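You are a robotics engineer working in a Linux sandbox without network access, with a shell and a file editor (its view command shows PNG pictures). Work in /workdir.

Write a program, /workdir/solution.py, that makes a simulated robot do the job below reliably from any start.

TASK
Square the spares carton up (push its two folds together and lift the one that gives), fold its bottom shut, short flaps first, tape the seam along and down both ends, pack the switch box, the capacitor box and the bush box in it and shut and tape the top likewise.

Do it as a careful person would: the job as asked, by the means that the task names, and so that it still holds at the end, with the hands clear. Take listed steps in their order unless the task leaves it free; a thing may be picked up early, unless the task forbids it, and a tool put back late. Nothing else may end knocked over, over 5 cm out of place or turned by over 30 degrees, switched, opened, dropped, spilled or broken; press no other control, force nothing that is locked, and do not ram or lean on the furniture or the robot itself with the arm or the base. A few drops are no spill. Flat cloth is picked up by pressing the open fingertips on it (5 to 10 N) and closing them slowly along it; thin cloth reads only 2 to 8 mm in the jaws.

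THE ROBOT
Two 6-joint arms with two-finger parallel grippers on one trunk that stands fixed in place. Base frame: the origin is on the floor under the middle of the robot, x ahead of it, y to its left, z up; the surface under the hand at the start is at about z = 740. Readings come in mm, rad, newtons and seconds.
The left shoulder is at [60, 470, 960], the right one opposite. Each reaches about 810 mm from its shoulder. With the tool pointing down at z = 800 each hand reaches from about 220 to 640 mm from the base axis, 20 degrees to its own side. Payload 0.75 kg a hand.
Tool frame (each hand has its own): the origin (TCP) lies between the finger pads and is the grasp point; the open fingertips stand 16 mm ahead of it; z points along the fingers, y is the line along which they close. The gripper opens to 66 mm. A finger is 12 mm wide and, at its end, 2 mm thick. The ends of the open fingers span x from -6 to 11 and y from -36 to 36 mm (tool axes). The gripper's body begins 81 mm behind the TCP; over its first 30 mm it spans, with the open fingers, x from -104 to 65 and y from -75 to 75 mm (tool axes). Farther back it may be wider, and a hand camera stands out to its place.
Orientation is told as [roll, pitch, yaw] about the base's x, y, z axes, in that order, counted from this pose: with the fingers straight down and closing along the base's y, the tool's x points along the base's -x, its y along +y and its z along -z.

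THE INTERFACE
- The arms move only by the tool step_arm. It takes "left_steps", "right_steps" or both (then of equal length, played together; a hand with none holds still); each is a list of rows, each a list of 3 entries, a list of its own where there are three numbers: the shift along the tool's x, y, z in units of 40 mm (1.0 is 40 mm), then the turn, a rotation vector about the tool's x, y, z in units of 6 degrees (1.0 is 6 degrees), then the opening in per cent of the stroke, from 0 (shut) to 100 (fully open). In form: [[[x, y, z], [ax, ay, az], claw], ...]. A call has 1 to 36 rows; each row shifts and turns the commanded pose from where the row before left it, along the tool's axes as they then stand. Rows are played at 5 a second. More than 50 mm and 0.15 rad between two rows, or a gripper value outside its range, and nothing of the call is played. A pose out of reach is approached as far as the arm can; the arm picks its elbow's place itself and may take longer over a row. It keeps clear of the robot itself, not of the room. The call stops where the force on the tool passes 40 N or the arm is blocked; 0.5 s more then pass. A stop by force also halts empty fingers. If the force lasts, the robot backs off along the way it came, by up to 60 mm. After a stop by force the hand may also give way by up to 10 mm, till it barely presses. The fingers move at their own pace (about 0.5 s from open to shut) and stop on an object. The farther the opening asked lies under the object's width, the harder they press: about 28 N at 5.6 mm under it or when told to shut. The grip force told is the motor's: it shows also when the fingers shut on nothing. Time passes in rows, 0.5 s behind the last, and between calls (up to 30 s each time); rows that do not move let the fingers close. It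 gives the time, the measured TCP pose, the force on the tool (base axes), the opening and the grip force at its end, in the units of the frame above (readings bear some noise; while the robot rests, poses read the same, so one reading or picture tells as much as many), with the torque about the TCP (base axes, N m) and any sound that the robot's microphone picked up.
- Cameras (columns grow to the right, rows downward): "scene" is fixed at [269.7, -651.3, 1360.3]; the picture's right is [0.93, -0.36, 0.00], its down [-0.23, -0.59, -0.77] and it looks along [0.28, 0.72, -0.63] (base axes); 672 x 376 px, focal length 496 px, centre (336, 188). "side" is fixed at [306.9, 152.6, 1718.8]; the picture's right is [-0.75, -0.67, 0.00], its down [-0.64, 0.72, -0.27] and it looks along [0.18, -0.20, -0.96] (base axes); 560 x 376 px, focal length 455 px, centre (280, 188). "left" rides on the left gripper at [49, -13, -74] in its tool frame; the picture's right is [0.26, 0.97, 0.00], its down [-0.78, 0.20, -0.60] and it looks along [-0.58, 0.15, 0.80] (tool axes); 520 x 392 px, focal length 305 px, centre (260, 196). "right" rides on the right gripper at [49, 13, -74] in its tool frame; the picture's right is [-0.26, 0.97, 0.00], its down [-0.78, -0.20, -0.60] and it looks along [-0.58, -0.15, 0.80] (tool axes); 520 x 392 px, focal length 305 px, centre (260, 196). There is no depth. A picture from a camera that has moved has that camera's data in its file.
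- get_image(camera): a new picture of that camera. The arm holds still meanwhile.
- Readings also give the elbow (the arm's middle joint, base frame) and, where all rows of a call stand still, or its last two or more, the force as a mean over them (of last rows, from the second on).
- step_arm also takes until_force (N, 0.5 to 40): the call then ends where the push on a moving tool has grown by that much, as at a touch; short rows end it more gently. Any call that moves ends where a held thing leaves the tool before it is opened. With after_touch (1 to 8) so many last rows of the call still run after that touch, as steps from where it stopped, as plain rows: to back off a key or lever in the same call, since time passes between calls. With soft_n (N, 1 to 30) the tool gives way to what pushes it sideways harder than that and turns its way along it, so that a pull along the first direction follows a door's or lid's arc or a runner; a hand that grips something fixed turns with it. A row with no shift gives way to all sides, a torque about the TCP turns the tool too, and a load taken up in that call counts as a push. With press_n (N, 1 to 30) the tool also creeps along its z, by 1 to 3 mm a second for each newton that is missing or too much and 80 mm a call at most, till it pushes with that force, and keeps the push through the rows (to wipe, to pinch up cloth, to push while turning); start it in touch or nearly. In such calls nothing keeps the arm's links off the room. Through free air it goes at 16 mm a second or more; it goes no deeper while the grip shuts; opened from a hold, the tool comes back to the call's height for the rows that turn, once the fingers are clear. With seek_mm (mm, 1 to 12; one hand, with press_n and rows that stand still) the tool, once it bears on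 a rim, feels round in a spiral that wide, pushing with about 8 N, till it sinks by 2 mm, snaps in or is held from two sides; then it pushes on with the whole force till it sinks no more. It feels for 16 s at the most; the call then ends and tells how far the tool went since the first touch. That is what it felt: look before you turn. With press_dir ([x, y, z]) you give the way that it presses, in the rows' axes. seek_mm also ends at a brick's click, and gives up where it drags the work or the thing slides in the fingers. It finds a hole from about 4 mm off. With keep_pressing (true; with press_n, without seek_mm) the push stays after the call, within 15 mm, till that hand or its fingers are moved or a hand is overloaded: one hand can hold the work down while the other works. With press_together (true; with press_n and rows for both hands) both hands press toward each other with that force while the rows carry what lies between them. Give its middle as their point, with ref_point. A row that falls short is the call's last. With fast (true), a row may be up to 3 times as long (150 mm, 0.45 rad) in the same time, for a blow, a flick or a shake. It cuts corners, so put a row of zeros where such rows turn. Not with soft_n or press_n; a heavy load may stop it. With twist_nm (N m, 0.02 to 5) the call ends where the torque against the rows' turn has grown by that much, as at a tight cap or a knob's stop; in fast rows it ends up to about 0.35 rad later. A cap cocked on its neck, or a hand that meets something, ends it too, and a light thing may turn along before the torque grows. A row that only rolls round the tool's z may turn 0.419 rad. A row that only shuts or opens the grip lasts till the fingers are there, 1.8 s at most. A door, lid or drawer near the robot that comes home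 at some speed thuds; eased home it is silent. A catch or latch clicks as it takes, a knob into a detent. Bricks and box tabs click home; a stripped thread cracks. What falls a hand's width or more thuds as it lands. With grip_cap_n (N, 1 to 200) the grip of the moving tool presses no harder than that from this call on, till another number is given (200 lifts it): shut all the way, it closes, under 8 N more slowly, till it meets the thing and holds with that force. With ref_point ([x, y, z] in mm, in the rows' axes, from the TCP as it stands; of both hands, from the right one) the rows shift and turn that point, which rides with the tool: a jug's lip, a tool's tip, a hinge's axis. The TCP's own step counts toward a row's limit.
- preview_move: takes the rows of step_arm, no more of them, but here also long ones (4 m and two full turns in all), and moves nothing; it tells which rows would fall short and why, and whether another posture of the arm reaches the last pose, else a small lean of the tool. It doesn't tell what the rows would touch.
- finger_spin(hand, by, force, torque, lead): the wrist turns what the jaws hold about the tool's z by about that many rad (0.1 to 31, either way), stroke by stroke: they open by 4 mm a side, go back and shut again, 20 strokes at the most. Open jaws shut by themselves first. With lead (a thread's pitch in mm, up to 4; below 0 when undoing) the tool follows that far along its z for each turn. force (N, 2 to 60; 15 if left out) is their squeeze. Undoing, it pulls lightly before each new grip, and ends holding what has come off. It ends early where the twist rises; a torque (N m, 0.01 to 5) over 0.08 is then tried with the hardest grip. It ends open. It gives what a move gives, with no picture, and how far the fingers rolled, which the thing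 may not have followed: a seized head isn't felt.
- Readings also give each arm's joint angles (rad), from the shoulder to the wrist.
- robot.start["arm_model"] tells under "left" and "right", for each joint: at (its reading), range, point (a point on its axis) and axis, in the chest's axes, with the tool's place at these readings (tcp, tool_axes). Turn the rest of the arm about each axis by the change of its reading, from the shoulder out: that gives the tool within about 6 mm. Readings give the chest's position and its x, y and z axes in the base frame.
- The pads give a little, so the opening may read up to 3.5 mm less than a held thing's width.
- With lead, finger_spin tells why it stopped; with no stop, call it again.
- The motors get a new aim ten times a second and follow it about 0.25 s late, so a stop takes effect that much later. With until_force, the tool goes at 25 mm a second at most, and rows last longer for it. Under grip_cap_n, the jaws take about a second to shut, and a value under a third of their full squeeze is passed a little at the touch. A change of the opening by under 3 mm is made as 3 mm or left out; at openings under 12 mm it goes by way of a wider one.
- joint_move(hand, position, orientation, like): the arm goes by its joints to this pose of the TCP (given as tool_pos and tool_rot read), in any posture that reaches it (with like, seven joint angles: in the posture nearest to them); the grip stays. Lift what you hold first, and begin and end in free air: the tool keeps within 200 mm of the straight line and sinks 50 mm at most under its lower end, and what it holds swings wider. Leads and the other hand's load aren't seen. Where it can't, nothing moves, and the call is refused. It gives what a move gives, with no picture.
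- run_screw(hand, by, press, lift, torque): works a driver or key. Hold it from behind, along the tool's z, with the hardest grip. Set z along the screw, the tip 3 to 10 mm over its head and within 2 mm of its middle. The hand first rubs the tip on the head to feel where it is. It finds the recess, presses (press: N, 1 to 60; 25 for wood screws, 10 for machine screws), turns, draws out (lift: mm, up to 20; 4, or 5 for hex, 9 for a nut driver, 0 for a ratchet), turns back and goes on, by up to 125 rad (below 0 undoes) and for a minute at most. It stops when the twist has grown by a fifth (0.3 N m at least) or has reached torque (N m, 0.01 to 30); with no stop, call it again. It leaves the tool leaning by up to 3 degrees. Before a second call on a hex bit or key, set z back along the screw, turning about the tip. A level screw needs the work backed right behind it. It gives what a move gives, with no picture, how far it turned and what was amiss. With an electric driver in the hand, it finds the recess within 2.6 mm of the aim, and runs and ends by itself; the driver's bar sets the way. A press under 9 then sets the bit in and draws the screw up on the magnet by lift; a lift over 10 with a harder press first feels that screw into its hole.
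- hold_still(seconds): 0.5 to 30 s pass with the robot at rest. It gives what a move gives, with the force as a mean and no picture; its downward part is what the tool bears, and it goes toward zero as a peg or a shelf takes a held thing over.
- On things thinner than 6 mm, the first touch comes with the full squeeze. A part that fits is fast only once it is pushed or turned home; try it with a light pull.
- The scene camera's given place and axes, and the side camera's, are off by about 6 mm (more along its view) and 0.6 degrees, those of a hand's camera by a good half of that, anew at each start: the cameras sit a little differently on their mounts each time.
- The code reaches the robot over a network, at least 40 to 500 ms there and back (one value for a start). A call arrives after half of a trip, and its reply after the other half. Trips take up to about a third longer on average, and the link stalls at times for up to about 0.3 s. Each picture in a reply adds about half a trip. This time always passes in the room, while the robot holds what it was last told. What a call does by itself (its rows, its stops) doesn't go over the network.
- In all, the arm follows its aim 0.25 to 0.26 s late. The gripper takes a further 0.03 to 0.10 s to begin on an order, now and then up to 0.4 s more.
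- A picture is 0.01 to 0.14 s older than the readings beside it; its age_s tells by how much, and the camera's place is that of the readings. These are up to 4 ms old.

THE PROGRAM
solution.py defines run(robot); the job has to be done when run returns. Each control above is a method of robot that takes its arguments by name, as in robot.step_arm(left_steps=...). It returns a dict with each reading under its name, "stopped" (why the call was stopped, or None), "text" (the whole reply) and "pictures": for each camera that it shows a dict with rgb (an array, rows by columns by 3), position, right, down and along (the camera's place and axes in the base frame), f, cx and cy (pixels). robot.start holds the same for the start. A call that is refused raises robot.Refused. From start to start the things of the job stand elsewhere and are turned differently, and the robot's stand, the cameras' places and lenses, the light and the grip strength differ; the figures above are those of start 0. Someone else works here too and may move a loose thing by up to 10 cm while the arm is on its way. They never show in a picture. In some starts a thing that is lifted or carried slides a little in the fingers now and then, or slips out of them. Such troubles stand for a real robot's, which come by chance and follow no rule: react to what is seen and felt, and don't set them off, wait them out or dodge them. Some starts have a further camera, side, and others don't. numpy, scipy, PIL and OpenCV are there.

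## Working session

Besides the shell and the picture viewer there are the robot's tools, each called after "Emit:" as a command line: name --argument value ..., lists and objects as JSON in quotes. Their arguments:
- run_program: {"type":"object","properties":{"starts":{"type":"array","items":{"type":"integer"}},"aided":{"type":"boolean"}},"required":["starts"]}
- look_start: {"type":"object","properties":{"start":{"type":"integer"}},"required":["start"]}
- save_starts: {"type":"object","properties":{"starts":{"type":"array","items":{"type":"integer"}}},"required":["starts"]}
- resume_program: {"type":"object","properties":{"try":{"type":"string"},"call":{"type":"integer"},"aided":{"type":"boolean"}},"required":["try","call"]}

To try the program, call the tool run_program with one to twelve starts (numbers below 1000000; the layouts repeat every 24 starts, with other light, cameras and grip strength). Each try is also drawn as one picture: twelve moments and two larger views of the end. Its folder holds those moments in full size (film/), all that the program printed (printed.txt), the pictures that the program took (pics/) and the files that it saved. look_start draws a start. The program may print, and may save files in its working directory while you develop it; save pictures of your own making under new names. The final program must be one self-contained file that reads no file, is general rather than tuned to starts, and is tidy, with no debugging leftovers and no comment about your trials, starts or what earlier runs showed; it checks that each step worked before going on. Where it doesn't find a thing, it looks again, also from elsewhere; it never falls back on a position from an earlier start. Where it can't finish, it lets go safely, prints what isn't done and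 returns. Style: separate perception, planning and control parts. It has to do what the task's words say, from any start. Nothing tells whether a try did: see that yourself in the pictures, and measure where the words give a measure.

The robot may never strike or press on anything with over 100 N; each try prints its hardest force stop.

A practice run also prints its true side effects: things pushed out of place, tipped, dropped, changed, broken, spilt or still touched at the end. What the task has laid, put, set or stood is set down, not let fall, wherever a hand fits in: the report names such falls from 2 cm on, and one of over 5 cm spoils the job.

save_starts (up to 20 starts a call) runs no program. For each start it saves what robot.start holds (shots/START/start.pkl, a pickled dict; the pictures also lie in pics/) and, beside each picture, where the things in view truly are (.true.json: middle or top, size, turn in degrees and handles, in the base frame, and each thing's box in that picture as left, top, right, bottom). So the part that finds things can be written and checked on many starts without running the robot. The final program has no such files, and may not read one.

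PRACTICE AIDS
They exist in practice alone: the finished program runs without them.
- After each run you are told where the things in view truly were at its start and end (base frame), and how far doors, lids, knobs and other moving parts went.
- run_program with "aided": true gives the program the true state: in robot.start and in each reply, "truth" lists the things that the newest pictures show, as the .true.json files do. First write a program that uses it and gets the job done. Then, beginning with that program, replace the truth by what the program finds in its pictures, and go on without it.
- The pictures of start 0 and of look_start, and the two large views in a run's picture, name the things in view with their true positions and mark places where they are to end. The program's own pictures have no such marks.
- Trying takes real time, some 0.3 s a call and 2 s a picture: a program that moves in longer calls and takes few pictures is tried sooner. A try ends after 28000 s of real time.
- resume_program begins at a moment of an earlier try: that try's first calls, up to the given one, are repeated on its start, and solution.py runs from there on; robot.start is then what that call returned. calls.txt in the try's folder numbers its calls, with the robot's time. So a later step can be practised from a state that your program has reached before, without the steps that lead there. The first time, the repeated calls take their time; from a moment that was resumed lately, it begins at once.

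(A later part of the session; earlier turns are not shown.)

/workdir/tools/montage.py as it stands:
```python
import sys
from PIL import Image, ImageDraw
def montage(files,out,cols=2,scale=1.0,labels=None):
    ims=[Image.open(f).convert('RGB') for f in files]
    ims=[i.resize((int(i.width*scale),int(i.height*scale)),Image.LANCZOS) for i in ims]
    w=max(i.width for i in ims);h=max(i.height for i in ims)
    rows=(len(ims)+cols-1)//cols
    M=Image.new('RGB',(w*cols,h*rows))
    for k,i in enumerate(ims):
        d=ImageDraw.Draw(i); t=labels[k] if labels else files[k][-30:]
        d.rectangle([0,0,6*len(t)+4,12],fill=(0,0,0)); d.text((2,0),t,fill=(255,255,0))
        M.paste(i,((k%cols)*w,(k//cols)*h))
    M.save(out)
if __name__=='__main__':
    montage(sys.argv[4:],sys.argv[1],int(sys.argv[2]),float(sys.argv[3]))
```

Emit:
run_program --starts '[22]' --aided true

```text
start 22: the program ran to its end; ended at 26 s after 19 calls; force stops 0; side effects: none; picture: runs/003_start22/film.png
truly, at the start (base frame, mm): spares carton middle [452.0, 30.0, 742.0], turned -90.0 degrees; switch box middle [537.0, 285.0, 762.0], turned -87.0 degrees; spares carton inside top [410.0, 30.0, 818.0], turned -90.0 degrees; capacitor box middle [367.0, 285.0, 761.0], turned -93.0 degrees; bush box middle [452.0, 285.0, 759.0], turned -90.0 degrees; spares tray middle [452.0, 285.0, 746.0], turned -90.0 degrees; spares carton back bottom flap middle [366.0, -120.0, 751.0], turned to 0.0 degrees (shut 90.0, open 0.0); spares carton front bottom flap middle [366.0, 30.0, 742.0], turned to 0.0 degrees (shut 90.0, open 0.0); spares carton left bottom flap middle [370.0, 65.0, 748.0], turned to 0.0 degrees (shut 90.0, open 0.0); spares carton back wall middle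 [452.0, -120.0, 751.0], turned to 178.0 degrees (shut 90.0, open 0.0); spares carton left wall middle [452.0, 65.0, 748.0], turned to 2.0 degrees (shut 90.0, open 0.0); spares carton back top flap middle [539.0, -120.0, 751.0], turned to 0.0 degrees (shut 90.0, open 0.0); spares carton front top flap middle [539.0, 30.0, 742.0], turned to 0.0 degrees (shut 90.0, open 0.0); spares carton left top flap middle [535.0, 65.0, 748.0], turned to 0.0 degrees (shut 90.0, open 0.0); leaflet middle [742.0, -45.0, 873.0], turned -90.0 degrees; red tape gun middle [472.0, -375.0, 769.0], turned 0.0 degrees
truly, at the end (base frame, mm): spares carton middle [452.0, 30.0, 742.0], turned -90.0 degrees; switch box middle [537.0, 285.0, 762.0], turned -87.0 degrees; spares carton inside top [410.0, 30.0, 818.0], turned -90.0 degrees; capacitor box middle [367.0, 285.0, 761.0], turned -93.0 degrees; bush box middle [452.0, 285.0, 759.0], turned -90.0 degrees; red tape gun middle [472.0, -375.0, 769.0], turned 0.0 degrees; spares carton back wall middle [452.0, -120.0, 751.0], turned to 178.0 degrees (shut 90.0, open 0.0); spares tray middle [452.0, 285.0, 746.0], turned -90.0 degrees; spares carton back bottom flap middle [366.0, -120.0, 751.0], turned to 0.0 degrees (shut 90.0, open 0.0); spares carton back top flap middle [539.0, -120.0, 751.0], turned to 0.0 degrees (shut 90.0, open 0.0); spares carton left bottom flap middle [370.0, 65.0, 748.0], turned to 0.0 degrees (shut 90.0, open 0.0); spares carton left wall middle [452.0, 65.0, 748.0], turned to 2.0 degrees (shut 90.0, open 0.0); spares carton left top flap middle [535.0, 65.0, 748.0], turned to 0.0 degrees (shut 90.0, open 0.0); spares carton front bottom flap middle [366.0, 30.0, 742.0], turned to 0.0 degrees (shut 90.0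, open 0.0); spares carton front top flap middle [539.0, 30.0, 742.0], turned to 0.0 degrees (shut 90.0, open 0.0); blue work shorts middle [840.0, -497.0, 744.0], its own corners (two of the hem, then the upper outer ends) [[604.0, -313.0, 742.0], [602.0, -325.0, 748.0], [1081.0, -442.0, 747.0], [1081.0, -438.0, 738.0]], the middle of its top edge [1080.0, -637.0, 740.0], 52% lying open
truly, parts that move: spares carton back bottom flap turns from 90 (shut) to 0 (open) degrees: 0 at the start, 0 to 0 on the way, 0 at the end; spares carton front bottom flap turns from 90 (shut) to 0 (open) degrees: 0 at the start, 0 to 0 on the way, 0 at the end; spares carton left bottom flap turns from 90 (shut) to 0 (open) degrees: 0 at the start, 0 to 0 on the way, 0 at the end; spares carton back wall turns from 90 (shut) to 0 (open) degrees: 178 at the start, 178 to 178 on the way, 178 at the end; spares carton left wall turns from 90 (shut) to 0 (open) degrees: 2 at the start, 2 to 2 on the way, 2 at the end; spares carton back top flap turns from 90 (shut) to 0 (open) degrees: 0 at the start, 0 to 0 on the way, 0 at the end; spares carton front top flap turns from 90 (shut) to 0 (open) degrees: 0 at the start, 0 to 0 on the way, 0 at the end; spares carton left top flap turns from 90 (shut) to 0 (open) degrees: 0 at the start, 0 to 0 on the way, 0 at the end
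capacitor box", "centre": [367.0, 285.0, 761.0], "size": [70.0, 42.0, 34.0], "yaw": -93.0, "tilt": 0, "foot_top_z": [744.0, 778.0]}, {"name": "bush box", "centre": [452.0, 285.0, 759.0], "size": [60.0, 40.0, 30.0], "yaw": -90.0, "tilt": 0, "foot_top_z": [744.0, 774.0]}, {"name": "red tape gun", "centre": [472.0, -375.0, 769.0], "size": [307.0, 125.0, 58.0], "yaw": 0.0, "tilt": 1, "foot_top_z": [739.0, 800.0], "handles": [[379.0, -392.0, 770.0]]}, {"name": "spares tray", "centre": [452.0, 285.0, 746.0], "size": [130.0, 270.0, 12.0], "yaw": -90.0, "tilt": 0, "foot_top_z": [740.0, 752.0]}, {"name": "spares carton right wall", "centre": [453.0, -155.0, 744.0], "moves": "turns", "axis": [-1.0, 0.0, 0.0], "pivot": [452.0, -80.0, 743.0], "now": 2.0, "shut_open": [90.0, 0.0]}, {"name": "spares carton back wall", "centre": [452.0, -120.0, 751.0], "moves": "turns", "axis": [-1.0, 0.0, 0.0], "pivot": [453.0, -230.0, 749.0], "now": 178.0, "shut_open": [90.0, 0.0]}, {"name": "spares carton back bottom flap", "centre": [366.0, -120.0, 751.0], "handles": [[336.0, -156.0, 751.0]], "moves": "turns", "axis": [0.0, -1.0, 0.0], "pivot": [404.0, -120.0, 751.0], "now": 0.0, "shut_open": [90.0, 0.0]}, {"name": "spares carton back top flap", "centre": [539.0, -120.0, 751.0], "handles": [[569.0, -120.0, 751.0]], "moves": "turns", "axis": [0.0, 1.0, 0.0], "pivot": [501.0, -120.0, 751.0], "now": 0.0, "shut_open": [90.0, 0.0]}, {"name": "spares carton left bottom flap", "centre": [370.0, 65.0, 748.0], "handles": [[340.0, 41.0, 749.0]], "moves": "turns", "axis": [0.0, -1.0, 0.03], "pivot": [408.0, 65.0, 748.0], "now": 0.0, "shut_open": [90.0, 0.0]}, {"name": "spares carton left wall", "centre": [452.0, 65.0, 748.0], "moves": "turns", "axis": [-1.0, 0.0, 0.0], "pivot": [452.0, -10.0, 749.0], "now": 2.0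, "shut_open": [90.0, 0.0]}, {"name": "spares carton left top flap", "centre": [535.0, 65.0, 748.0], "handles": [[565.0, 65.0, 748.0]], "moves": "turns", "axis": [0.0, 1.0, -0.03], "pivot": [497.0, 65.0, 748.0], "now": 0.0, "shut_open": [90.0, 0.0]}, {"name": "spares carton front bottom flap", "centre": [366.0, 30.0, 742.0], "handles": [[336.0, 66.0, 742.0]], "moves": "turns", "axis": [0.0, 1.0, 0.0], "pivot": [404.0, 30.0, 742.0], "now": 0.0, "shut_open": [90.0, 0.0]}, {"name": "spares carton front top flap", "centre": [539.0, 30.0, 742.0], "handles": [[569.0, 30.0, 742.0]], "moves": "turns", "axis": [0.0, -1.0, 0.0], "pivot": [501.0, 30.0, 742.0], "now": 0.0, "shut_open": [90.0, 0.0]}]
```

```bash
cd /workdir; ls -R runs/003_start22; cat runs/003_start22/calls.txt | cut -c1-200; head -c 5000 runs/003_start22/printed.txt
```

```text
runs/003_start22:
calls.txt
film
film.png
pics
printed.txt
solution.py

runs/003_start22/film:
00_0s.png
01_0s.png
02_6s.png
03_6s.png
04_7s.png
05_7s.png
06_14s.png
07_14s.png
08_21s.png
09_21s.png
10_26s.png
11_26s.png

runs/003_start22/pics:
000_left.json
000_left.png
000_right.json
000_right.png
000_scene.json
000_scene.png
000_side.json
000_side.png
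006_right.json
006_right.png
007_side.json
007_side.png
008_scene.json
008_scene.png
010_right.json
010_right.png
012_right.json
012_right.png
015_right.json
015_right.png
019_right.json
019_right.png
021_right.json
021_right.png
1 3.0 s step_arm
2 3.9 s step_arm
3 4.8 s step_arm
4 5.7 s step_arm
5 5.9 s get_image
6 6.2 s get_image
7 6.5 s get_image
8 8.3 s step_arm
9 8.5 s get_image
10 10.1 s step_arm
11 10.3 s get_image
12 13.9 s step_arm
13 14.1 s get_image
14 17.7 s step_arm
15 21.3 s step_arm
16 21.5 s get_image
17 25.1 s step_arm
18 25.3 s get_image
19 25.6 s preview_move
/workdir/runs/003_start22 ['Refused', 'start']
dict_keys(['stopped', 'text', 't', 'left_tool_pos', 'left_tool_rot', 'left_contact_force', 'left_wrist_torque', 'left_opening', 'left_grasp_force', 'left_joint angles', 'left_elbow', 'right_tool_pos', 'right_tool_rot', 'right_contact_force', 'right_wrist_torque', 'right_opening', 'right_grasp_force', 'right_joint angles', 'right_elbow', 'chest position', 'chest axes', 'truth', 'pictures', 'arm_model'])
[{"name": "spares carton", "centre": [452.0, 30.0, 742.0], "size": [220.0, 96.0, 4.0], "yaw": -90.0, "tilt": 0, "foot_top_z": [740.0, 743.0]}, {"name": "switch box", "centre": [537.0, 285.0, 762.0], "size": [80.0, 46.0, 36.0], "yaw": -87.0, "tilt": 0, "foot_top_z": [744.0, 780.0]}, {"name": "spares carton inside", "top": [410.0, 30.0, 818.0], "size": [208.0, 138.0], "yaw": -90.0}, {"name": "capacitor box", "centre": [367.0, 285.0, 761.0], "size": [70.0, 42.0, 34.0], "yaw": -93.0, "tilt": 0, "foot_top_z": [744.0, 778.0]}, {"name": "bush box", "centre": [452.0, 285.0, 759.0], "size": [60.0, 40.0
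cmd [ 420. -375.  950.] [0, 0, 0] got [419.5, -372.6, 946.9] [ 0.7  0.5 -0.2] [3.1, 1.0, 0.7] 3.0 None [] 2.866426944732666
t: 3.0
left_tool_pos: [397.6, 318.2, 1011.0]
left_tool_rot: [0.01, 0.019, 0.0]
left_contact_force: [-0.5, -0.4, -0.2]
left_wrist_torque: [-0.02, -0.02, -0.01]
left_opening: 66.0
left_grasp_force: 0.1
left_joint angles: [0.422, 0.061, 0.0, 1.66, -0.002, 1.442, 0.421]
left_elbow: [131.0, 438.1, 1256.1]
right_tool_pos: [419.5, -372.6, 946.9]
right_tool_rot: [0.012, 0.008, -0.004]
right_contact_force: [3.1, 1.0, 0.7]
right_wrist_torque: [-0.05, 0.05, -0.06]
right_opening: 66.0
right_grasp_force: 0.0
right_joint angles: [0.257, 0.112, 0.0, 1.817, 0.016, 1.22, 0.255]
right_elbow: [150.0, -446.0, 1250.9]
right joints allow a turn about the tool's z of: [2.793, -3.316]
chest position: [-0.1, 0.0, 959.9]
chest axes: [[1.0, 0.0, 0.0], [0.0, 1.0, 0.0], [0.0, 0.0, 1.0]]
dict_keys(['stopped', 'text', 't', 'left_tool_pos', 'left_tool_rot', 'left_contact_force', 'left_wrist_torque', 'left_opening', 'left_grasp_force', 'left_joint angles', 'left_elbow', 'right_tool_pos', 'right_tool_rot', 'right_contact_force', 'right_wrist_torque', 'right_opening', 'right_grasp_force', 'right_joint angles', 'right_elbow', "right joints allow a turn about the tool's z of", 'chest position', 'chest axes', 'truth', 'pictures'])
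cmd [ 420. -375.  950.] [0, 0, 0] got [419.4, -372.5, 946.7] [ 0.7  0.5 -0.2] [3.0, 1.8, 0.0] 3.9 None [] 0.948530912399292
cmd [ 420. -375.  950.] [0, 0, 0] got [419.3, -372.5, 946.7] [ 0.7  0.5 -0.2] [2.4, 1.0, 0.2] 4.8 None [] 0.8332281112670898
cmd [ 420. -375.  950.] [0, 0, 0] got [419.2, -372.6, 946.7] [ 0.7  0.5 -0.2] [3.0, 0.9, -0.1] 5.7 None [] 0.8094711303710938
taken
dict_keys(['stopped', 'text', 'taken', 'truth', 'pictures'])
cmd [ 520. -375.  880.] [0, 0, 0] got [515.0, -370.4, 879.1] [0.8 0.4 0.1] [-3.0, -1.3, 0.1] 8.3 None [] 1.713092565536499
cmd [ 560. -375.  860.] [0, 25, 0] got [557.3, -370.5, 857.1] [ 1.3 25.4  0.9] [-6.1, -0.7, -0.2] 10.1 None [] 1.6678261756896973
cmd [ 570. -440.  840.] [0, 0, 90] got [567.4, -434.3, 827.1] [ 1.3 -0.7 89.9] [4.9, 1.0, -0.7] 13.9 None [] 3.41536808013916
cmd [ 570. -440.  900.] [0, 0, 0] got [565.0, -435.4, 884.4] [1.1 1.8 0.6] [-0.4, -0.5, -2.5] 17.7 None [] 4.586525917053223
cmd [ 570. -320.  840.] [0, 0, -90] got [568.6, -318.1, 840.3] [ -0.2   0.9 -89.8] [-0.9, 0.3, 0.5] 21.3 None [] 3.4545176029205322
cmd [ 440. -375.  860.] [0, 25, 0] got [440.7, -371.0, 853.4] [ 0.8 25.7 -0.1] [3.3, 0.6, -2.3] 25.1 None [] 3.502163887023926
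right hand would fall short: row 1 (row 1: joint 2 at its end (1 is at the shoulder); short by 257.0 mm and 0.0 rad; no clear posture reaches the last pose from here)
[{"name": "spares carton", "centre": [452.0, 30.0, 742.0], "size": [220.0, 96.0, 4.0], "yaw": -90.0, "tilt": 0, "foot_top_z": [740.0, 743.0]}, {"name": "switch box", "centre": [537.0, 285.0, 762.0], "size": [80.0, 46.0, 36.0], "yaw": -87.0, "tilt": 0, "foot_top_z": [744.0, 780.0]}, {"name": "spares carton inside", "top": [410.0, 30.0, 818.0], "size": [208.0, 138.0], "yaw": -90.0}, {"name": "capacitor box", "centre": [367.0, 285.0, 761.0], "size": [70.0, 42.0, 34.0], "yaw": -93.0, "tilt": 0, "foot_top_z": [744.0, 778.0]}, {"name": "bush box", "centre": [452.0, 285.0, 759.0], "size": [60.0, 40.0, 30.0], "yaw": -90.0, "tilt": 0, "foot_top_z": [744.0, 774.0]}, {"name": "red tape gun", "centre": [472.0, -375.0, 769.0], "size": [307.0, 125.0, 58.0], "yaw": 0.0, "tilt": 1, "foot_top_z": [739.0, 800.0], "handles": [[379.0, -392.0, 770.0]]}, {"name": "spares tray", "centre": [452.0, 285.0, 746.0], "size": [130.0, 270.0, 12.0], "yaw": -90.0, "tilt": 0, "foot_top_z": [740.0, 752.0]}, {"name": "spares carton right wall", "centre": [453.0, -155.0, 744.0], "moves": "turns", "axis": [-1.0, 0.0, 0.0], "pivot": [452.0, -80.0, 743.0], "now": 2.0, "shut_open": [90.0, 0.0]}, {"name": "spares carton back wall", "centre": [452.0, -120.0, 7
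```

```bash
cd /workdir; P=runs/003_start22/pics; python3 tools/montage.py view/a.png 3 1.25 $P/006_right.png $P/010_right.png $P/012_right.png $P/015_right.png $P/019_right.png $P/021_right.png
```

```text
(no output)
```

View /workdir/view/a.png

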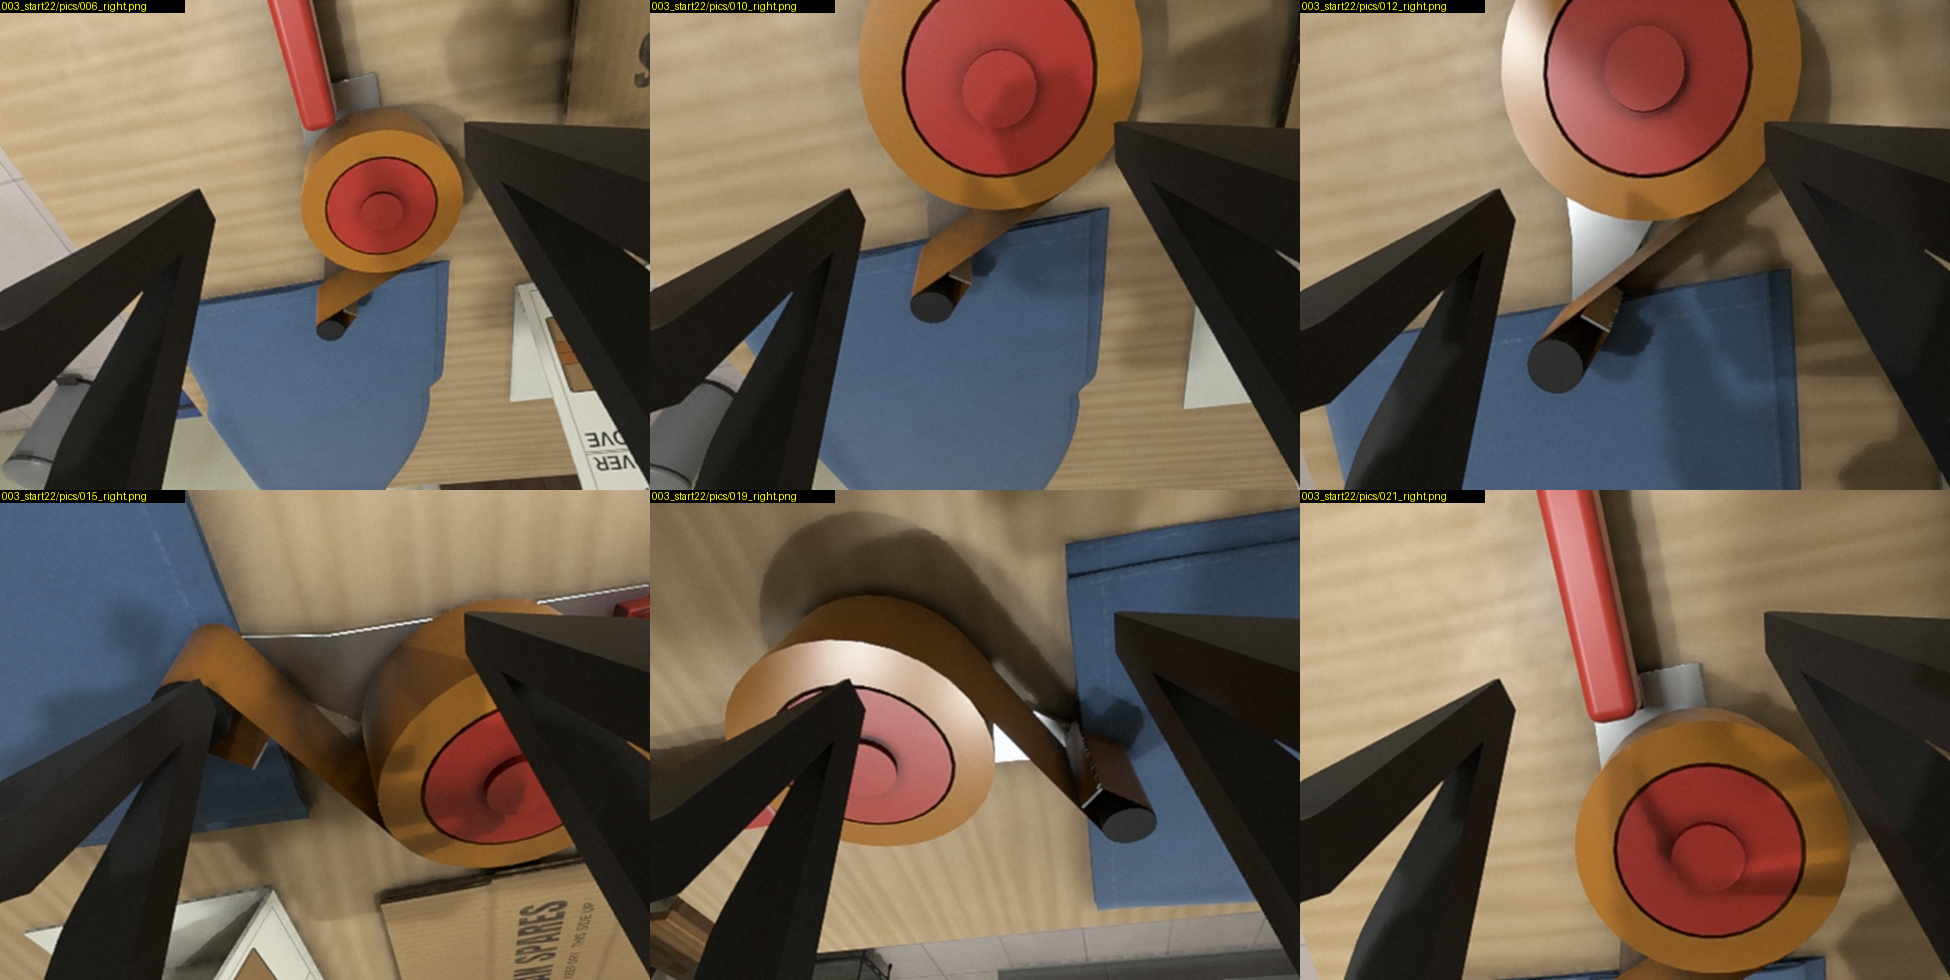

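```bash
cd /workdir; python3 - <<'E'
from PIL import Image
P='runs/003_start22/pics/'
a=Image.open(P+'012_right.png').crop((160,160,320,330)).resize((800,850),Image.BICUBIC)
b=Image.open(P+'019_right.png').crop((270,130,430,300)).resize((800,850),Image.BICUBIC)
import numpy as np
M=Image.new('RGB',(1600,850));M.paste(a,(0,0));M.paste(b,(800,0))
M=Image.fromarray((255*(np.array(M)/255)**0.6).astype('uint8'))
M.save('view/a.png')
E
```

```text
(no output)
```

View /workdir/view/a.png

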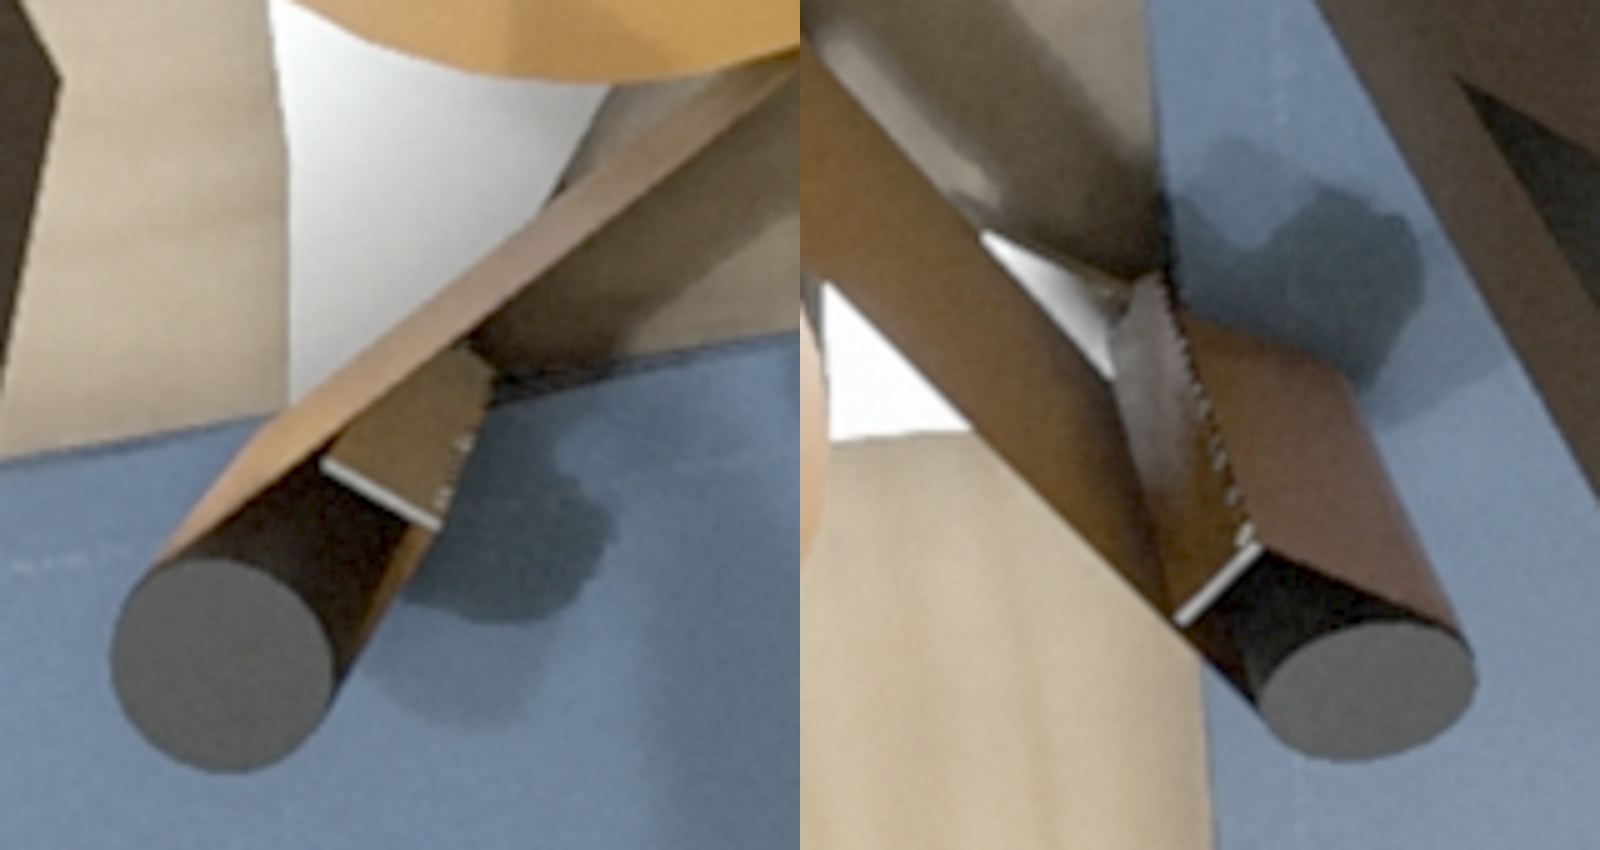

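```bash
cd /workdir; mkdir -p dev; cat > dev/lib.py <<'E'
import numpy as np, json, time, os, pickle
from scipy.spatial.transform import Rotation as Rot
np.set_printoptions(precision=1,suppress=True,linewidth=200)
R0=np.diag([-1.,1.,-1.])
A=lambda *v: np.array(v,float)
def unit(v): v=np.asarray(v,float); return v/np.linalg.norm(v)
def rpy2R(r): return Rot.from_euler('xyz',r).as_matrix()@R0
def rot(axis,deg): return Rot.from_rotvec(unit(axis)*np.radians(deg)).as_matrix()
X,Y,Z=np.eye(3)
def axes(z,y=None,x=None):
    z=unit(z)
    if y is not None:
        y=unit(y-z*(z@y)); x=np.cross(y,z)
    else:
        x=unit(x-z*(z@x)); y=np.cross(z,x)
    return np.column_stack([x,y,z])
def rv(R): return Rot.from_matrix(R).as_rotvec()
def Rv(v): return Rot.from_rotvec(v).as_matrix()

# closed-form arm kinematics
L1=np.hypot(298.8,65.3); L2=300.0; L3=199.8
LIM=np.array([[-3.054,3.054],[-1.815,1.2217],[0.035,3.107],[-3.054,3.054],[-1.8326,2.199],[-3.054,3.054]])
class Kin:
    def __init__(s,model,chest=(0,0,960)):
        k=[0,1,3,4,5,6]
        s.at=np.array(model['at'])[k]; s.pt=np.array(model['point'])[k]+np.array(chest); s.ax=np.array([unit(a) for a in np.array(model['axis'])[k]])
        s.tcp=np.array(model['tcp'])+np.array(chest); s.R=Rot.from_matrix(np.array(model['tool_axes']).T).as_matrix()
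    def fk(s,q,full=False):
        R=np.eye(3);t=np.zeros(3);P=[];Ax=[]
        for i in range(6):
            P.append(R@s.pt[i]+t);Ax.append(R@s.ax[i])
            Ri=Rv(s.ax[i]*(q[i]-s.at[i])); t=t+R@(s.pt[i]-Ri@s.pt[i]); R=R@Ri
        p=R@s.tcp+t
        if full: return p,R@s.R,np.array(P),np.array(Ax)
        return p,R@s.R
    def jac(s,q):
        p,R,P,Ax=s.fk(q,True)
        return p,R,np.vstack([np.cross(Ax,p-P).T,Ax.T*200])
    def ik(s,p,R,q0,it=60):
        q=np.array(q0,float)
        for i in range(it):
            p1,R1,J=s.jac(q); e=np.r_[p-p1,200*rv(R@R1.T)]
            if np.linalg.norm(e)<0.05: break
            d=np.linalg.solve(J.T@J+25*np.eye(6),J.T@e); d*=min(1,0.3/np.abs(d).max())
            q=np.clip(q+d,LIM[:,0],LIM[:,1])
        return q,np.linalg.norm(e)

class Bot:
    def __init__(s,robot,state=None):
        s.robot=robot; s.r=robot.start; s.n=0
        s.cmd={h:s.pose(h) for h in ('left','right')}
        s.claw={h:min(100,s.r[h+'_opening']/0.66) for h in ('left','right')}
        s.truth={}
        if state:
            d=pickle.load(open(state,'rb')); s.cmd,s.claw,s.n=d['cmd'],d['claw'],d['n']
        s.note(s.r)
    def note(s,r):
        for t in r.get('truth',[]) or []: s.truth[t['name'].replace('spares carton ','')]=t
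        os.makedirs('st',exist_ok=True)
        pickle.dump(dict(cmd=s.cmd,claw=s.claw,n=s.n,r={k:v for k,v in r.items() if k!='pictures'}),open(f'st/{s.n}.pkl','wb'))
    def pose(s,h): return np.array(s.r[h+'_tool_pos']),rpy2R(s.r[h+'_tool_rot'])
    def q(s,h): return np.array(s.r[h+'_joint angles'])[[0,1,3,4,5,6]]
    def call(s,name,**kw):
        r=getattr(s.robot,name)(**kw); s.n+=1
        if 'left_tool_pos' in r: s.r=r
        s.last=r
        return r
    def pic(s,*cams):
        for c in cams:
            r=s.call('get_image',camera=c); s.note(r)
        return r['pictures'][c]
    def go(s,left=None,right=None,mm=25,deg=6,quiet=False,hold=0,**kw):
        """left/right: list of (p,R[,claw]) waypoints, equal length."""
        W={h:(w if isinstance(w,list) else [w]) for h,w in (('left',left),('right',right)) if w is not None}
        n=max(len(w) for w in W.values())
        for h in W: W[h]=W[h]+[W[h][-1]]*(n-len(W[h]))
        cur={h:(*s.cmd[h],s.claw[h]) for h in W}; seq={h:[] for h in W}
        for i in range(n):
            nx={}
            for h in W:
                w=W[h][i]
                nx[h]=(cur[h][0] if w[0] is None else np.array(w[0],float),cur[h][1] if w[1] is None else w[1],w[2] if len(w)>2 else cur[h][2])
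            k=int(max(1,*[np.ceil(max(np.linalg.norm(nx[h][0]-cur[h][0])/mm,np.degrees(np.linalg.norm(rv(cur[h][1].T@nx[h][1])))/deg)-1e-6) for h in W]))
            for h in W:
                a,b=cur[h],nx[h]; v=rv(a[1].T@b[1])
                for j in range(1,k+1): seq[h].append((a[0]+(b[0]-a[0])*j/k,a[1]@Rv(v*j/k),b[2]))
            cur=nx
        for h in W: seq[h]+=[seq[h][-1]]*hold
        N=len(seq[h])
        for i0 in range(0,N,36):
            args={}
            for h in W:
                p,R=s.cmd[h]; rows=[]
                for p1,R1,c in seq[h][i0:i0+36]:
                    rows.append([(R.T@(p1-p)/40).tolist(),(np.degrees(rv(R.T@R1))/6).tolist(),float(c)]); p,R=p1,R1
                args[h+'_steps']=rows; s.cmd[h]=(p,R); s.claw[h]=c
            r=s.call('step_arm',**args,**kw)
            if r['stopped']:
                print('   STOPPED',r['stopped'])
                for h in W: s.cmd[h]=s.pose(h)
            s.note(r)
            if r['stopped']: break
        if not quiet: s.show(W)
        return r
    def show(s,hs):
        t=f"#{s.n} t={s.r['t']}"
        for h in hs:
            p,R=s.pose(h)
            t+=f" | {h[0]} {p} err {p-s.cmd[h][0]} {np.degrees(rv(R@s.cmd[h][1].T))} F {np.array(s.r[h+'_contact_force'])} op {s.r[h+'_opening']}"
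        print(t)
    def carton(s):
        T=s.truth; c=T.get('spares carton',{})
        f=lambda e:' '.join(f"{T[k]['now']:.0f}" if (k:=f'{w} {e} flap') in T else '-' for w in ('front','back','left','right'))
        print('     carton',c.get('centre'),c.get('yaw'),c.get('tilt'),'walls',[T[k]['now'] if k in T else None for k in ('left wall','right wall','back wall')],'bot(f,b,l,r)',f('bottom'),'top',f('top'))
E
cat > solution.py <<'E'
import sys; sys.path.insert(0,'/workdir/dev')
from lib import *
def run(robot):
    b=Bot(robot)
    RL=axes(A(0,-np.sin(np.radians(45)),-np.cos(np.radians(45))),x=Y*-1)
    RR=axes(A(0,np.sin(np.radians(35)),-np.cos(np.radians(35))),x=Y)
    tip=lambda p,R:(np.array(p,float)-16*R[:,2],R)
    b.go(left=tip([452,170,850],RL),right=tip([452,-255,850],RR),mm=40,deg=8)
    b.go(left=tip([452,160,770],RL),right=tip([452,-250,770],RR))
    b.pic('left','right','scene')
    for z in (760,752,746,740):
        b.go(left=tip([452,160,z],RL),right=tip([452,-250,z],RR),hold=2)
    b.go(left=tip([452,160,746],RL),right=tip([452,-250,746],RR),hold=2)
    for d in (10,20,30,36):
        b.go(left=tip([452,160-d,746],RL),right=tip([452,-250+d,746],RR),hold=2,mm=5); b.carton()
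    b.pic('left','right','scene'); b.carton()
    for a in (5,10,20,30,45,60,75,90):
        r=134
        b.go(right=tip([452,-80-r*np.cos(np.radians(a)),746+r*np.sin(np.radians(a))],RR),hold=2,mm=8); b.carton()
        if a in (20,45,90): b.pic('scene'); b.carton()
    b.pic('left','right')
E
```

```text
(no output)
```

Emit:
run_program --starts '[22]' --aided true

```text
start 22: the program ran to its end; ended at 35 s after 30 calls; force stops 0; side effects: spares carton left is still touched; boxed bushes is still touched; picture: runs/004_start22/film.png
truly, at the start (base frame, mm): spares carton middle [452.0, 30.0, 742.0], turned -90.0 degrees; switch box middle [537.0, 285.0, 762.0], turned -87.0 degrees; spares carton inside top [410.0, 30.0, 818.0], turned -90.0 degrees; capacitor box middle [367.0, 285.0, 761.0], turned -93.0 degrees; bush box middle [452.0, 285.0, 759.0], turned -90.0 degrees; spares tray middle [452.0, 285.0, 746.0], turned -90.0 degrees; spares carton back bottom flap middle [366.0, -120.0, 751.0], turned to 0.0 degrees (shut 90.0, open 0.0); spares carton front bottom flap middle [366.0, 30.0, 742.0], turned to 0.0 degrees (shut 90.0, open 0.0); spares carton left bottom flap middle [370.0, 65.0, 748.0], turned to 0.0 degrees (shut 90.0, open 0.0); spares carton back wall middle [452.0, -120.0, 751.0], turned to 178.0 degrees (shut 90.0, open 0.0); spares carton left wall middle [452.0, 65.0, 748.0], turned to 2.0 degrees (shut 90.0, open 0.0); spares carton back top flap middle [539.0, -120.0, 751.0], turned to 0.0 degrees (shut 90.0, open 0.0); spares carton front top flap middle [539.0, 30.0, 742.0], turned to 0.0 degrees (shut 90.0, open 0.0); spares carton left top flap middle [535.0, 65.0, 748.0], turned to 0.0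 degrees (shut 90.0, open 0.0); leaflet middle [742.0, -45.0, 873.0], turned -90.0 degrees; red tape gun middle [472.0, -375.0, 769.0], turned 0.0 degrees
truly, at the end (base frame, mm): spares carton middle [455.0, 18.0, 742.0], turned -90.0 degrees; switch box middle [538.0, 277.0, 762.0], turned -86.0 degrees; spares carton inside top [413.0, 18.0, 818.0], turned -90.0 degrees; capacitor box middle [368.0, 274.0, 761.0], turned -92.0 degrees; bush box middle [455.0, 243.0, 759.0], turned -89.0 degrees; spares carton left wall middle [455.0, 53.0, 748.0], turned to 2.0 degrees (shut 90.0, open 0.0); spares carton left bottom flap middle [372.0, 53.0, 748.0], turned to 0.0 degrees (shut 90.0, open 0.0); spares carton left top flap middle [537.0, 53.0, 748.0], turned to 0.0 degrees (shut 90.0, open 0.0); spares tray middle [453.0, 275.0, 746.0], turned -89.0 degrees; spares carton back wall middle [455.0, -132.0, 751.0], turned to 178.0 degrees (shut 90.0, open 0.0); spares carton front bottom flap middle [368.0, 18.0, 742.0], turned to 0.0 degrees (shut 90.0, open 0.0); spares carton front top flap middle [541.0, 18.0, 742.0], turned to 0.0 degrees (shut 90.0, open 0.0); spares carton back bottom flap middle [369.0, -132.0, 751.0], turned to 0.0 degrees (shut 90.0, open 0.0); spares carton back top flap middle [542.0, -132.0, 751.0], turned to 0.0 degrees (shut 90.0, open 0.0); red tape gun middle [478.0, -343.0, 769.0], turned 1.0 degrees; leaflet middle [742.0, -45.0, 873.0], turned -90.0 degrees
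truly, parts that move: spares carton back bottom flap turns from 90 (shut) to 0 (open) degrees: 0 at the start, 0 to 0 on the way, 0 at the end; spares carton front bottom flap turns from 90 (shut) to 0 (open) degrees: 0 at the start, 0 to 0 on the way, 0 at the end; spares carton left bottom flap turns from 90 (shut) to 0 (open) degrees: 0 at the start, 0 to 0 on the way, 0 at the end; spares carton back wall turns from 90 (shut) to 0 (open) degrees: 178 at the start, 178 to 178 on the way, 178 at the end; spares carton left wall turns from 90 (shut) to 0 (open) degrees: 2 at the start, 2 to 2 on the way, 2 at the end; spares carton back top flap turns from 90 (shut) to 0 (open) degrees: 0 at the start, 0 to 0 on the way, 0 at the end; spares carton front top flap turns from 90 (shut) to 0 (open) degrees: 0 at the start, 0 to 0 on the way, 0 at the end; spares carton left top flap turns from 90 (shut) to 0 (open) degrees: 0 at the start, 0 to 0 on the way, 0 at the end
r [ 467.3 -236.5  776.9] err [15.3 -7.3 17.8] [ 1.  -2.4 -1.4] F [-3.6 -6.  20.8] op 66.0
     carton [453.0, 25.0, 742.0] -90.0 0 walls [2.0, 2.0, 178.0] bot(f,b,l,r) 0 0 0 -0 top 0 0 0 -0
#14 t=18.1 | l [457.9 141.6 761.1] err [5.9 6.3 3.8] [ 0.  -0.3  0.5] F [-2.7  4.2  3.6] op 66.0 | r [ 469.2 -232.4  777.1] err [17.2 -9.2 18. ] [ 1.  -2.3 -1.7] F [-2.9 -7.3 20.8] op 66.0
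     carton [454.0, 19.0, 742.0] -90.0 0 walls [2.0, 2.0, 178.0] bot(f,b,l,r) 0 0 0 -0 top 0 0 0 -0
     carton [454.0, 19.0, 742.0] -90.0 0 walls [2.0, 2.0, 178.0] bot(f,b,l,r) 0 0 0 -0 top 0 0 0 -0
#18 t=20.5 | r [ 462.4 -226.3  776.6] err [10.4 -3.6  5.8] [ 0.7 -1.4 -0.7] F [ 3.4 -2.7  6.1] op 66.0
     carton [454.0, 19.0, 742.0] -90.0 0 walls [2.0, 2.0, 178.0] bot(f,b,l,r) 0 0 0 -0 top 0 0 0 -0
#19 t=22.0 | r [ 451.7 -219.4  777.1] err [-0.3  1.7 -5.3] [ 0.5  0.6 -0.2] F [ 3.4 -0.5 -2.2] op 66.0
     carton [454.0, 19.0, 742.0] -90.0 0 walls [2.0, 2.0, 178.0] bot(f,b,l,r) 0 0 0 -0 top 0 0 0 -0
#20 t=23.7 | r [ 449.  -214.7  797.8] err [-3.   0.4 -7.1] [ 0.3  1.  -0.1] F [ 1.1 -0.3 -2.2] op 66.0
     carton [454.0, 19.0, 742.0] -90.0 0 walls [2.0, 2.0, 178.0] bot(f,b,l,r) 0 0 0 -0 top 0 0 0 -0
     carton [454.0, 19.0, 742.0] -90.0 0 walls [2.0, 2.0, 178.0] bot(f,b,l,r) 0 0 0 -0 top 0 0 0 -0
#22 t=25.6 | r [ 448.2 -206.3  818.4] err [-3.8 -1.1 -7.7] [ 0.2  1.3 -0.2] F [ 0.1 -0.5 -2. ] op 66.0
     carton [455.0, 18.0, 742.0] -90.0 0 walls [2.0, 2.0, 178.0] bot(f,b,l,r) 0 0 0 -0 top 0 0 0 -0
#23 t=27.7 | r [ 448.2 -185.   845.3] err [-3.8 -1.1 -8.6] [ 0.1  1.3 -0.1] F [ 0.1  0.4 -3.3] op 66.0
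     carton [455.0, 18.0, 742.0] -90.0 0 walls [2.0, 2.0, 178.0] bot(f,b,l,r) 0 0 0 -0 top 0 0 0 -0
     carton [455.0, 18.0, 742.0] -90.0 0 walls [2.0, 2.0, 178.0] bot(f,b,l,r) 0 0 0 -0 top 0 0 0 -0
#25 t=30.1 | r [ 448.9 -158.5  866.1] err [-3.1 -2.3 -9.1] [-0.1  1.3 -0.1] F [ 1.2 -0.1 -2.3] op 66.0
     carton [455.0, 18.0, 742.0] -90.0 0 walls [2.0, 2.0, 178.0] bot(f,b,l,r) 0 0 0 -0 top 0 0 0 -0
#26 t=32.2 | r [ 450.6 -124.8  890. ] err [-1.4 -0.9  1.5] [ 0.4  0.1 -0. ] F [-2.5 -2.1  0.5] op 66.0
     carton [455.0, 18.0, 742.0] -90.0 0 walls [2.0, 2.0, 178.0] bot(f,b,l,r) 0 0 0 -0 top 0 0 0 -0
#27 t=34.3 | r [451.1 -90.6 896. ] err [-0.9 -1.4  2.9] [ 0.4  0.1 -0.1] F [-3.2 -3.5  0.6] op 66.0
     carton [455.0, 18.0, 742.0] -90.0 0 walls [2.0, 2.0, 178.0] bot(f,b,l,r) 0 0 0 -0 top 0 0 0 -0
     carton [455.0, 18.0, 742.0] -90.0 0 walls [2.0, 2.0, 178.0] bot(f,b,l,r) 0 0 0 -0 top 0 0 0 -0
```

```bash
cd /workdir; grep '^#' runs/004_start22/printed.txt | head -9; ls runs/004_start22/pics | grep png; P=runs/004_start22/pics; python3 tools/montage.py view/a.png 2 1.3 $(ls $P/*scene.png | sed -n '2,3p')  $(ls $P/*left.png | sed -n '2p') $(ls $P/*right.png | sed -n '2p')
```

```text
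#1 t=3.2 | l [455.8 182.7 866.7] err [3.8 1.4 5.4] [ 0.2 -1.  -0.6] F [ 0.1 -0.2  1.1] op 66.0 | r [ 451.3 -260.3  868.1] err [-0.7  3.9  5. ] [ 0.9 -0.5  0.5] F [-0.2  0.   2.2] op 66.0
#2 t=4.7 | l [452.7 174.3 783. ] err [0.7 3.  1.7] [ 0.3  0.1 -0.1] F [-2.7  1.8  1. ] op 66.0 | r [ 453.4 -256.9  788.1] err [1.4 2.3 5. ] [ 1.  -0.4 -0.3] F [-0.5 -0.4  0.4] op 66.0
#6 t=6.8 | l [453.8 174.  773.8] err [1.8 2.7 2.5] [ 0.2 -0.2  0.1] F [-3.4  3.   3.9] op 66.0 | r [ 453.2 -256.8  778.2] err [1.2 2.4 5.1] [ 1.  -0.3 -0.4] F [-1.1 -2.4  4.1] op 66.0
#7 t=8.1 | l [453.6 173.8 765.7] err [1.6 2.5 2.4] [ 0.2 -0.1 -0. ] F [-3.1  2.7  3.2] op 66.0 | r [ 456.3 -255.8  777.6] err [ 4.3  3.4 12.5] [ 1.2 -1.2 -0.5] F [-4.5 -2.  15.7] op 66.0
#8 t=9.4 | l [453.5 173.9 760. ] err [1.5 2.6 2.7] [ 0.2 -0.1 -0. ] F [-3.3  3.   3.8] op 66.0 | r [ 459.5 -254.8  777.9] err [ 7.5  4.4 18.8] [ 1.3 -1.7 -0.7] F [-9.5 -2.6 24.9] op 66.0
#9 t=10.8 | l [453.9 173.8 759.8] err [1.9 2.5 8.5] [-0.3 -0.1 -0.1] F [-7.9  6.6 14.4] op 66.0 | r [ 463.5 -253.9  777.5] err [11.5  5.3 24.4] [ 1.4 -2.4 -0.8] F [-9.1 -2.8 30.3] op 66.0
#10 t=12.1 | l [453.7 173.9 759.7] err [1.7 2.6 2.4] [-0.2  0.2 -0.1] F [-3.7  2.7  7.1] op 66.0 | r [ 462.9 -253.6  777.6] err [10.9  5.6 18.5] [ 1.3 -2.3 -0.6] F [-5.  -0.7 23.4] op 66.0
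#11 t=13.6 | l [457.6 169.6 759.8] err [5.6 8.3 2.5] [ 0.2 -0.3  0.5] F [-3.5  4.7  5.3] op 66.0 | r [ 464.4 -253.2  777.3] err [12.4 -4.  18.2] [ 1.1 -2.2 -1.1] F [-5.9 -5.4 22.4] op 66.0
#12 t=15.1 | l [456.8 157.1 759.9] err [4.8 5.8 2.6] [ 0.2 -0.4  0.4] F [-1.   2.4  1.2] op 66.0 | r [ 465.6 -243.9  777.1] err [13.6 -4.7 18. ] [ 1.  -2.5 -0.8] F [-2.3 -4.6 20.2] op 66.0
000_left.png
000_right.png
000_scene.png
000_side.png
003_left.png
004_right.png
006_scene.png
018_left.png
019_right.png
020_scene.png
024_scene.png
027_scene.png
032_scene.png
033_left.png
034_right.png
```

View /workdir/view/a.png

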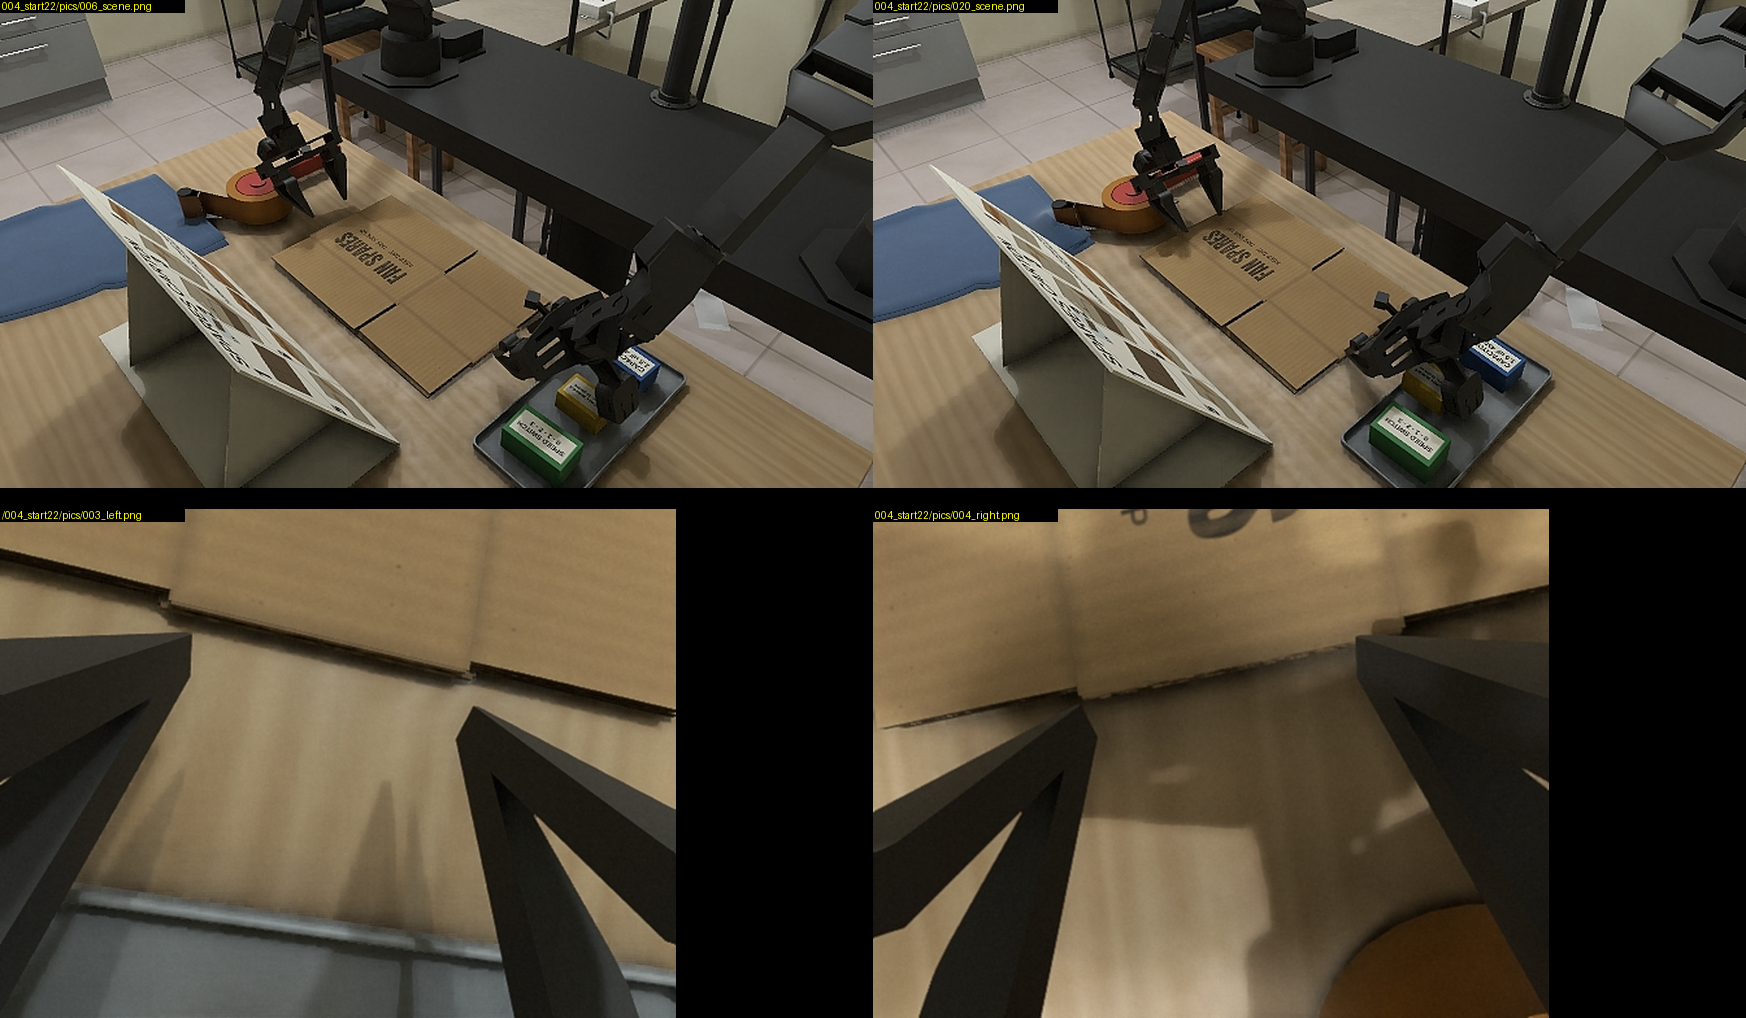

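```bash
cd /workdir; cat > solution.py <<'E'
import sys; sys.path.insert(0,'/workdir/dev')
from lib import *
sd=lambda a:np.sin(np.radians(a)); cd=lambda a:np.cos(np.radians(a))
def run(robot):
    b=Bot(robot)
    RL=lambda t:axes(A(0,-sd(t),-cd(t)),x=Y)
    RR=lambda t:axes(A(0,sd(t),-cd(t)),x=-Y)
    tip=lambda p,R:(np.array(p,float)-16*R[:,2],R)
    b.go(left=tip([452,170,850],RL(25)),right=tip([452,-255,850],RR(20)),mm=40,deg=8)
    b.go(left=tip([452,160,770],RL(25)),right=tip([452,-250,770],RR(20)))
    b.pic('scene')
    for z in (752,746,740):
        b.go(left=tip([452,160,z],RL(25)),right=tip([452,-250,z],RR(20)),hold=2)
    for d in (10,20,30):
        b.go(left=tip([452,160-d,742],RL(25)),right=tip([452,-250+d,742],RR(20)),hold=2,mm=5); b.carton()
    b.pic('left','right','scene'); b.carton()
    for a in (5,10,20,30,45,60,75,90):
        r=140
        b.go(left=tip([452,130,742],RL(25+a*0.35)),right=tip([452,-80-r*cd(a),742+r*sd(a)],RR(20+a*0.4)),hold=2,mm=8); b.carton()
        if a in (20,45,90): b.pic('scene')
    b.pic('left','right')
E
```

```text
(no output)
```

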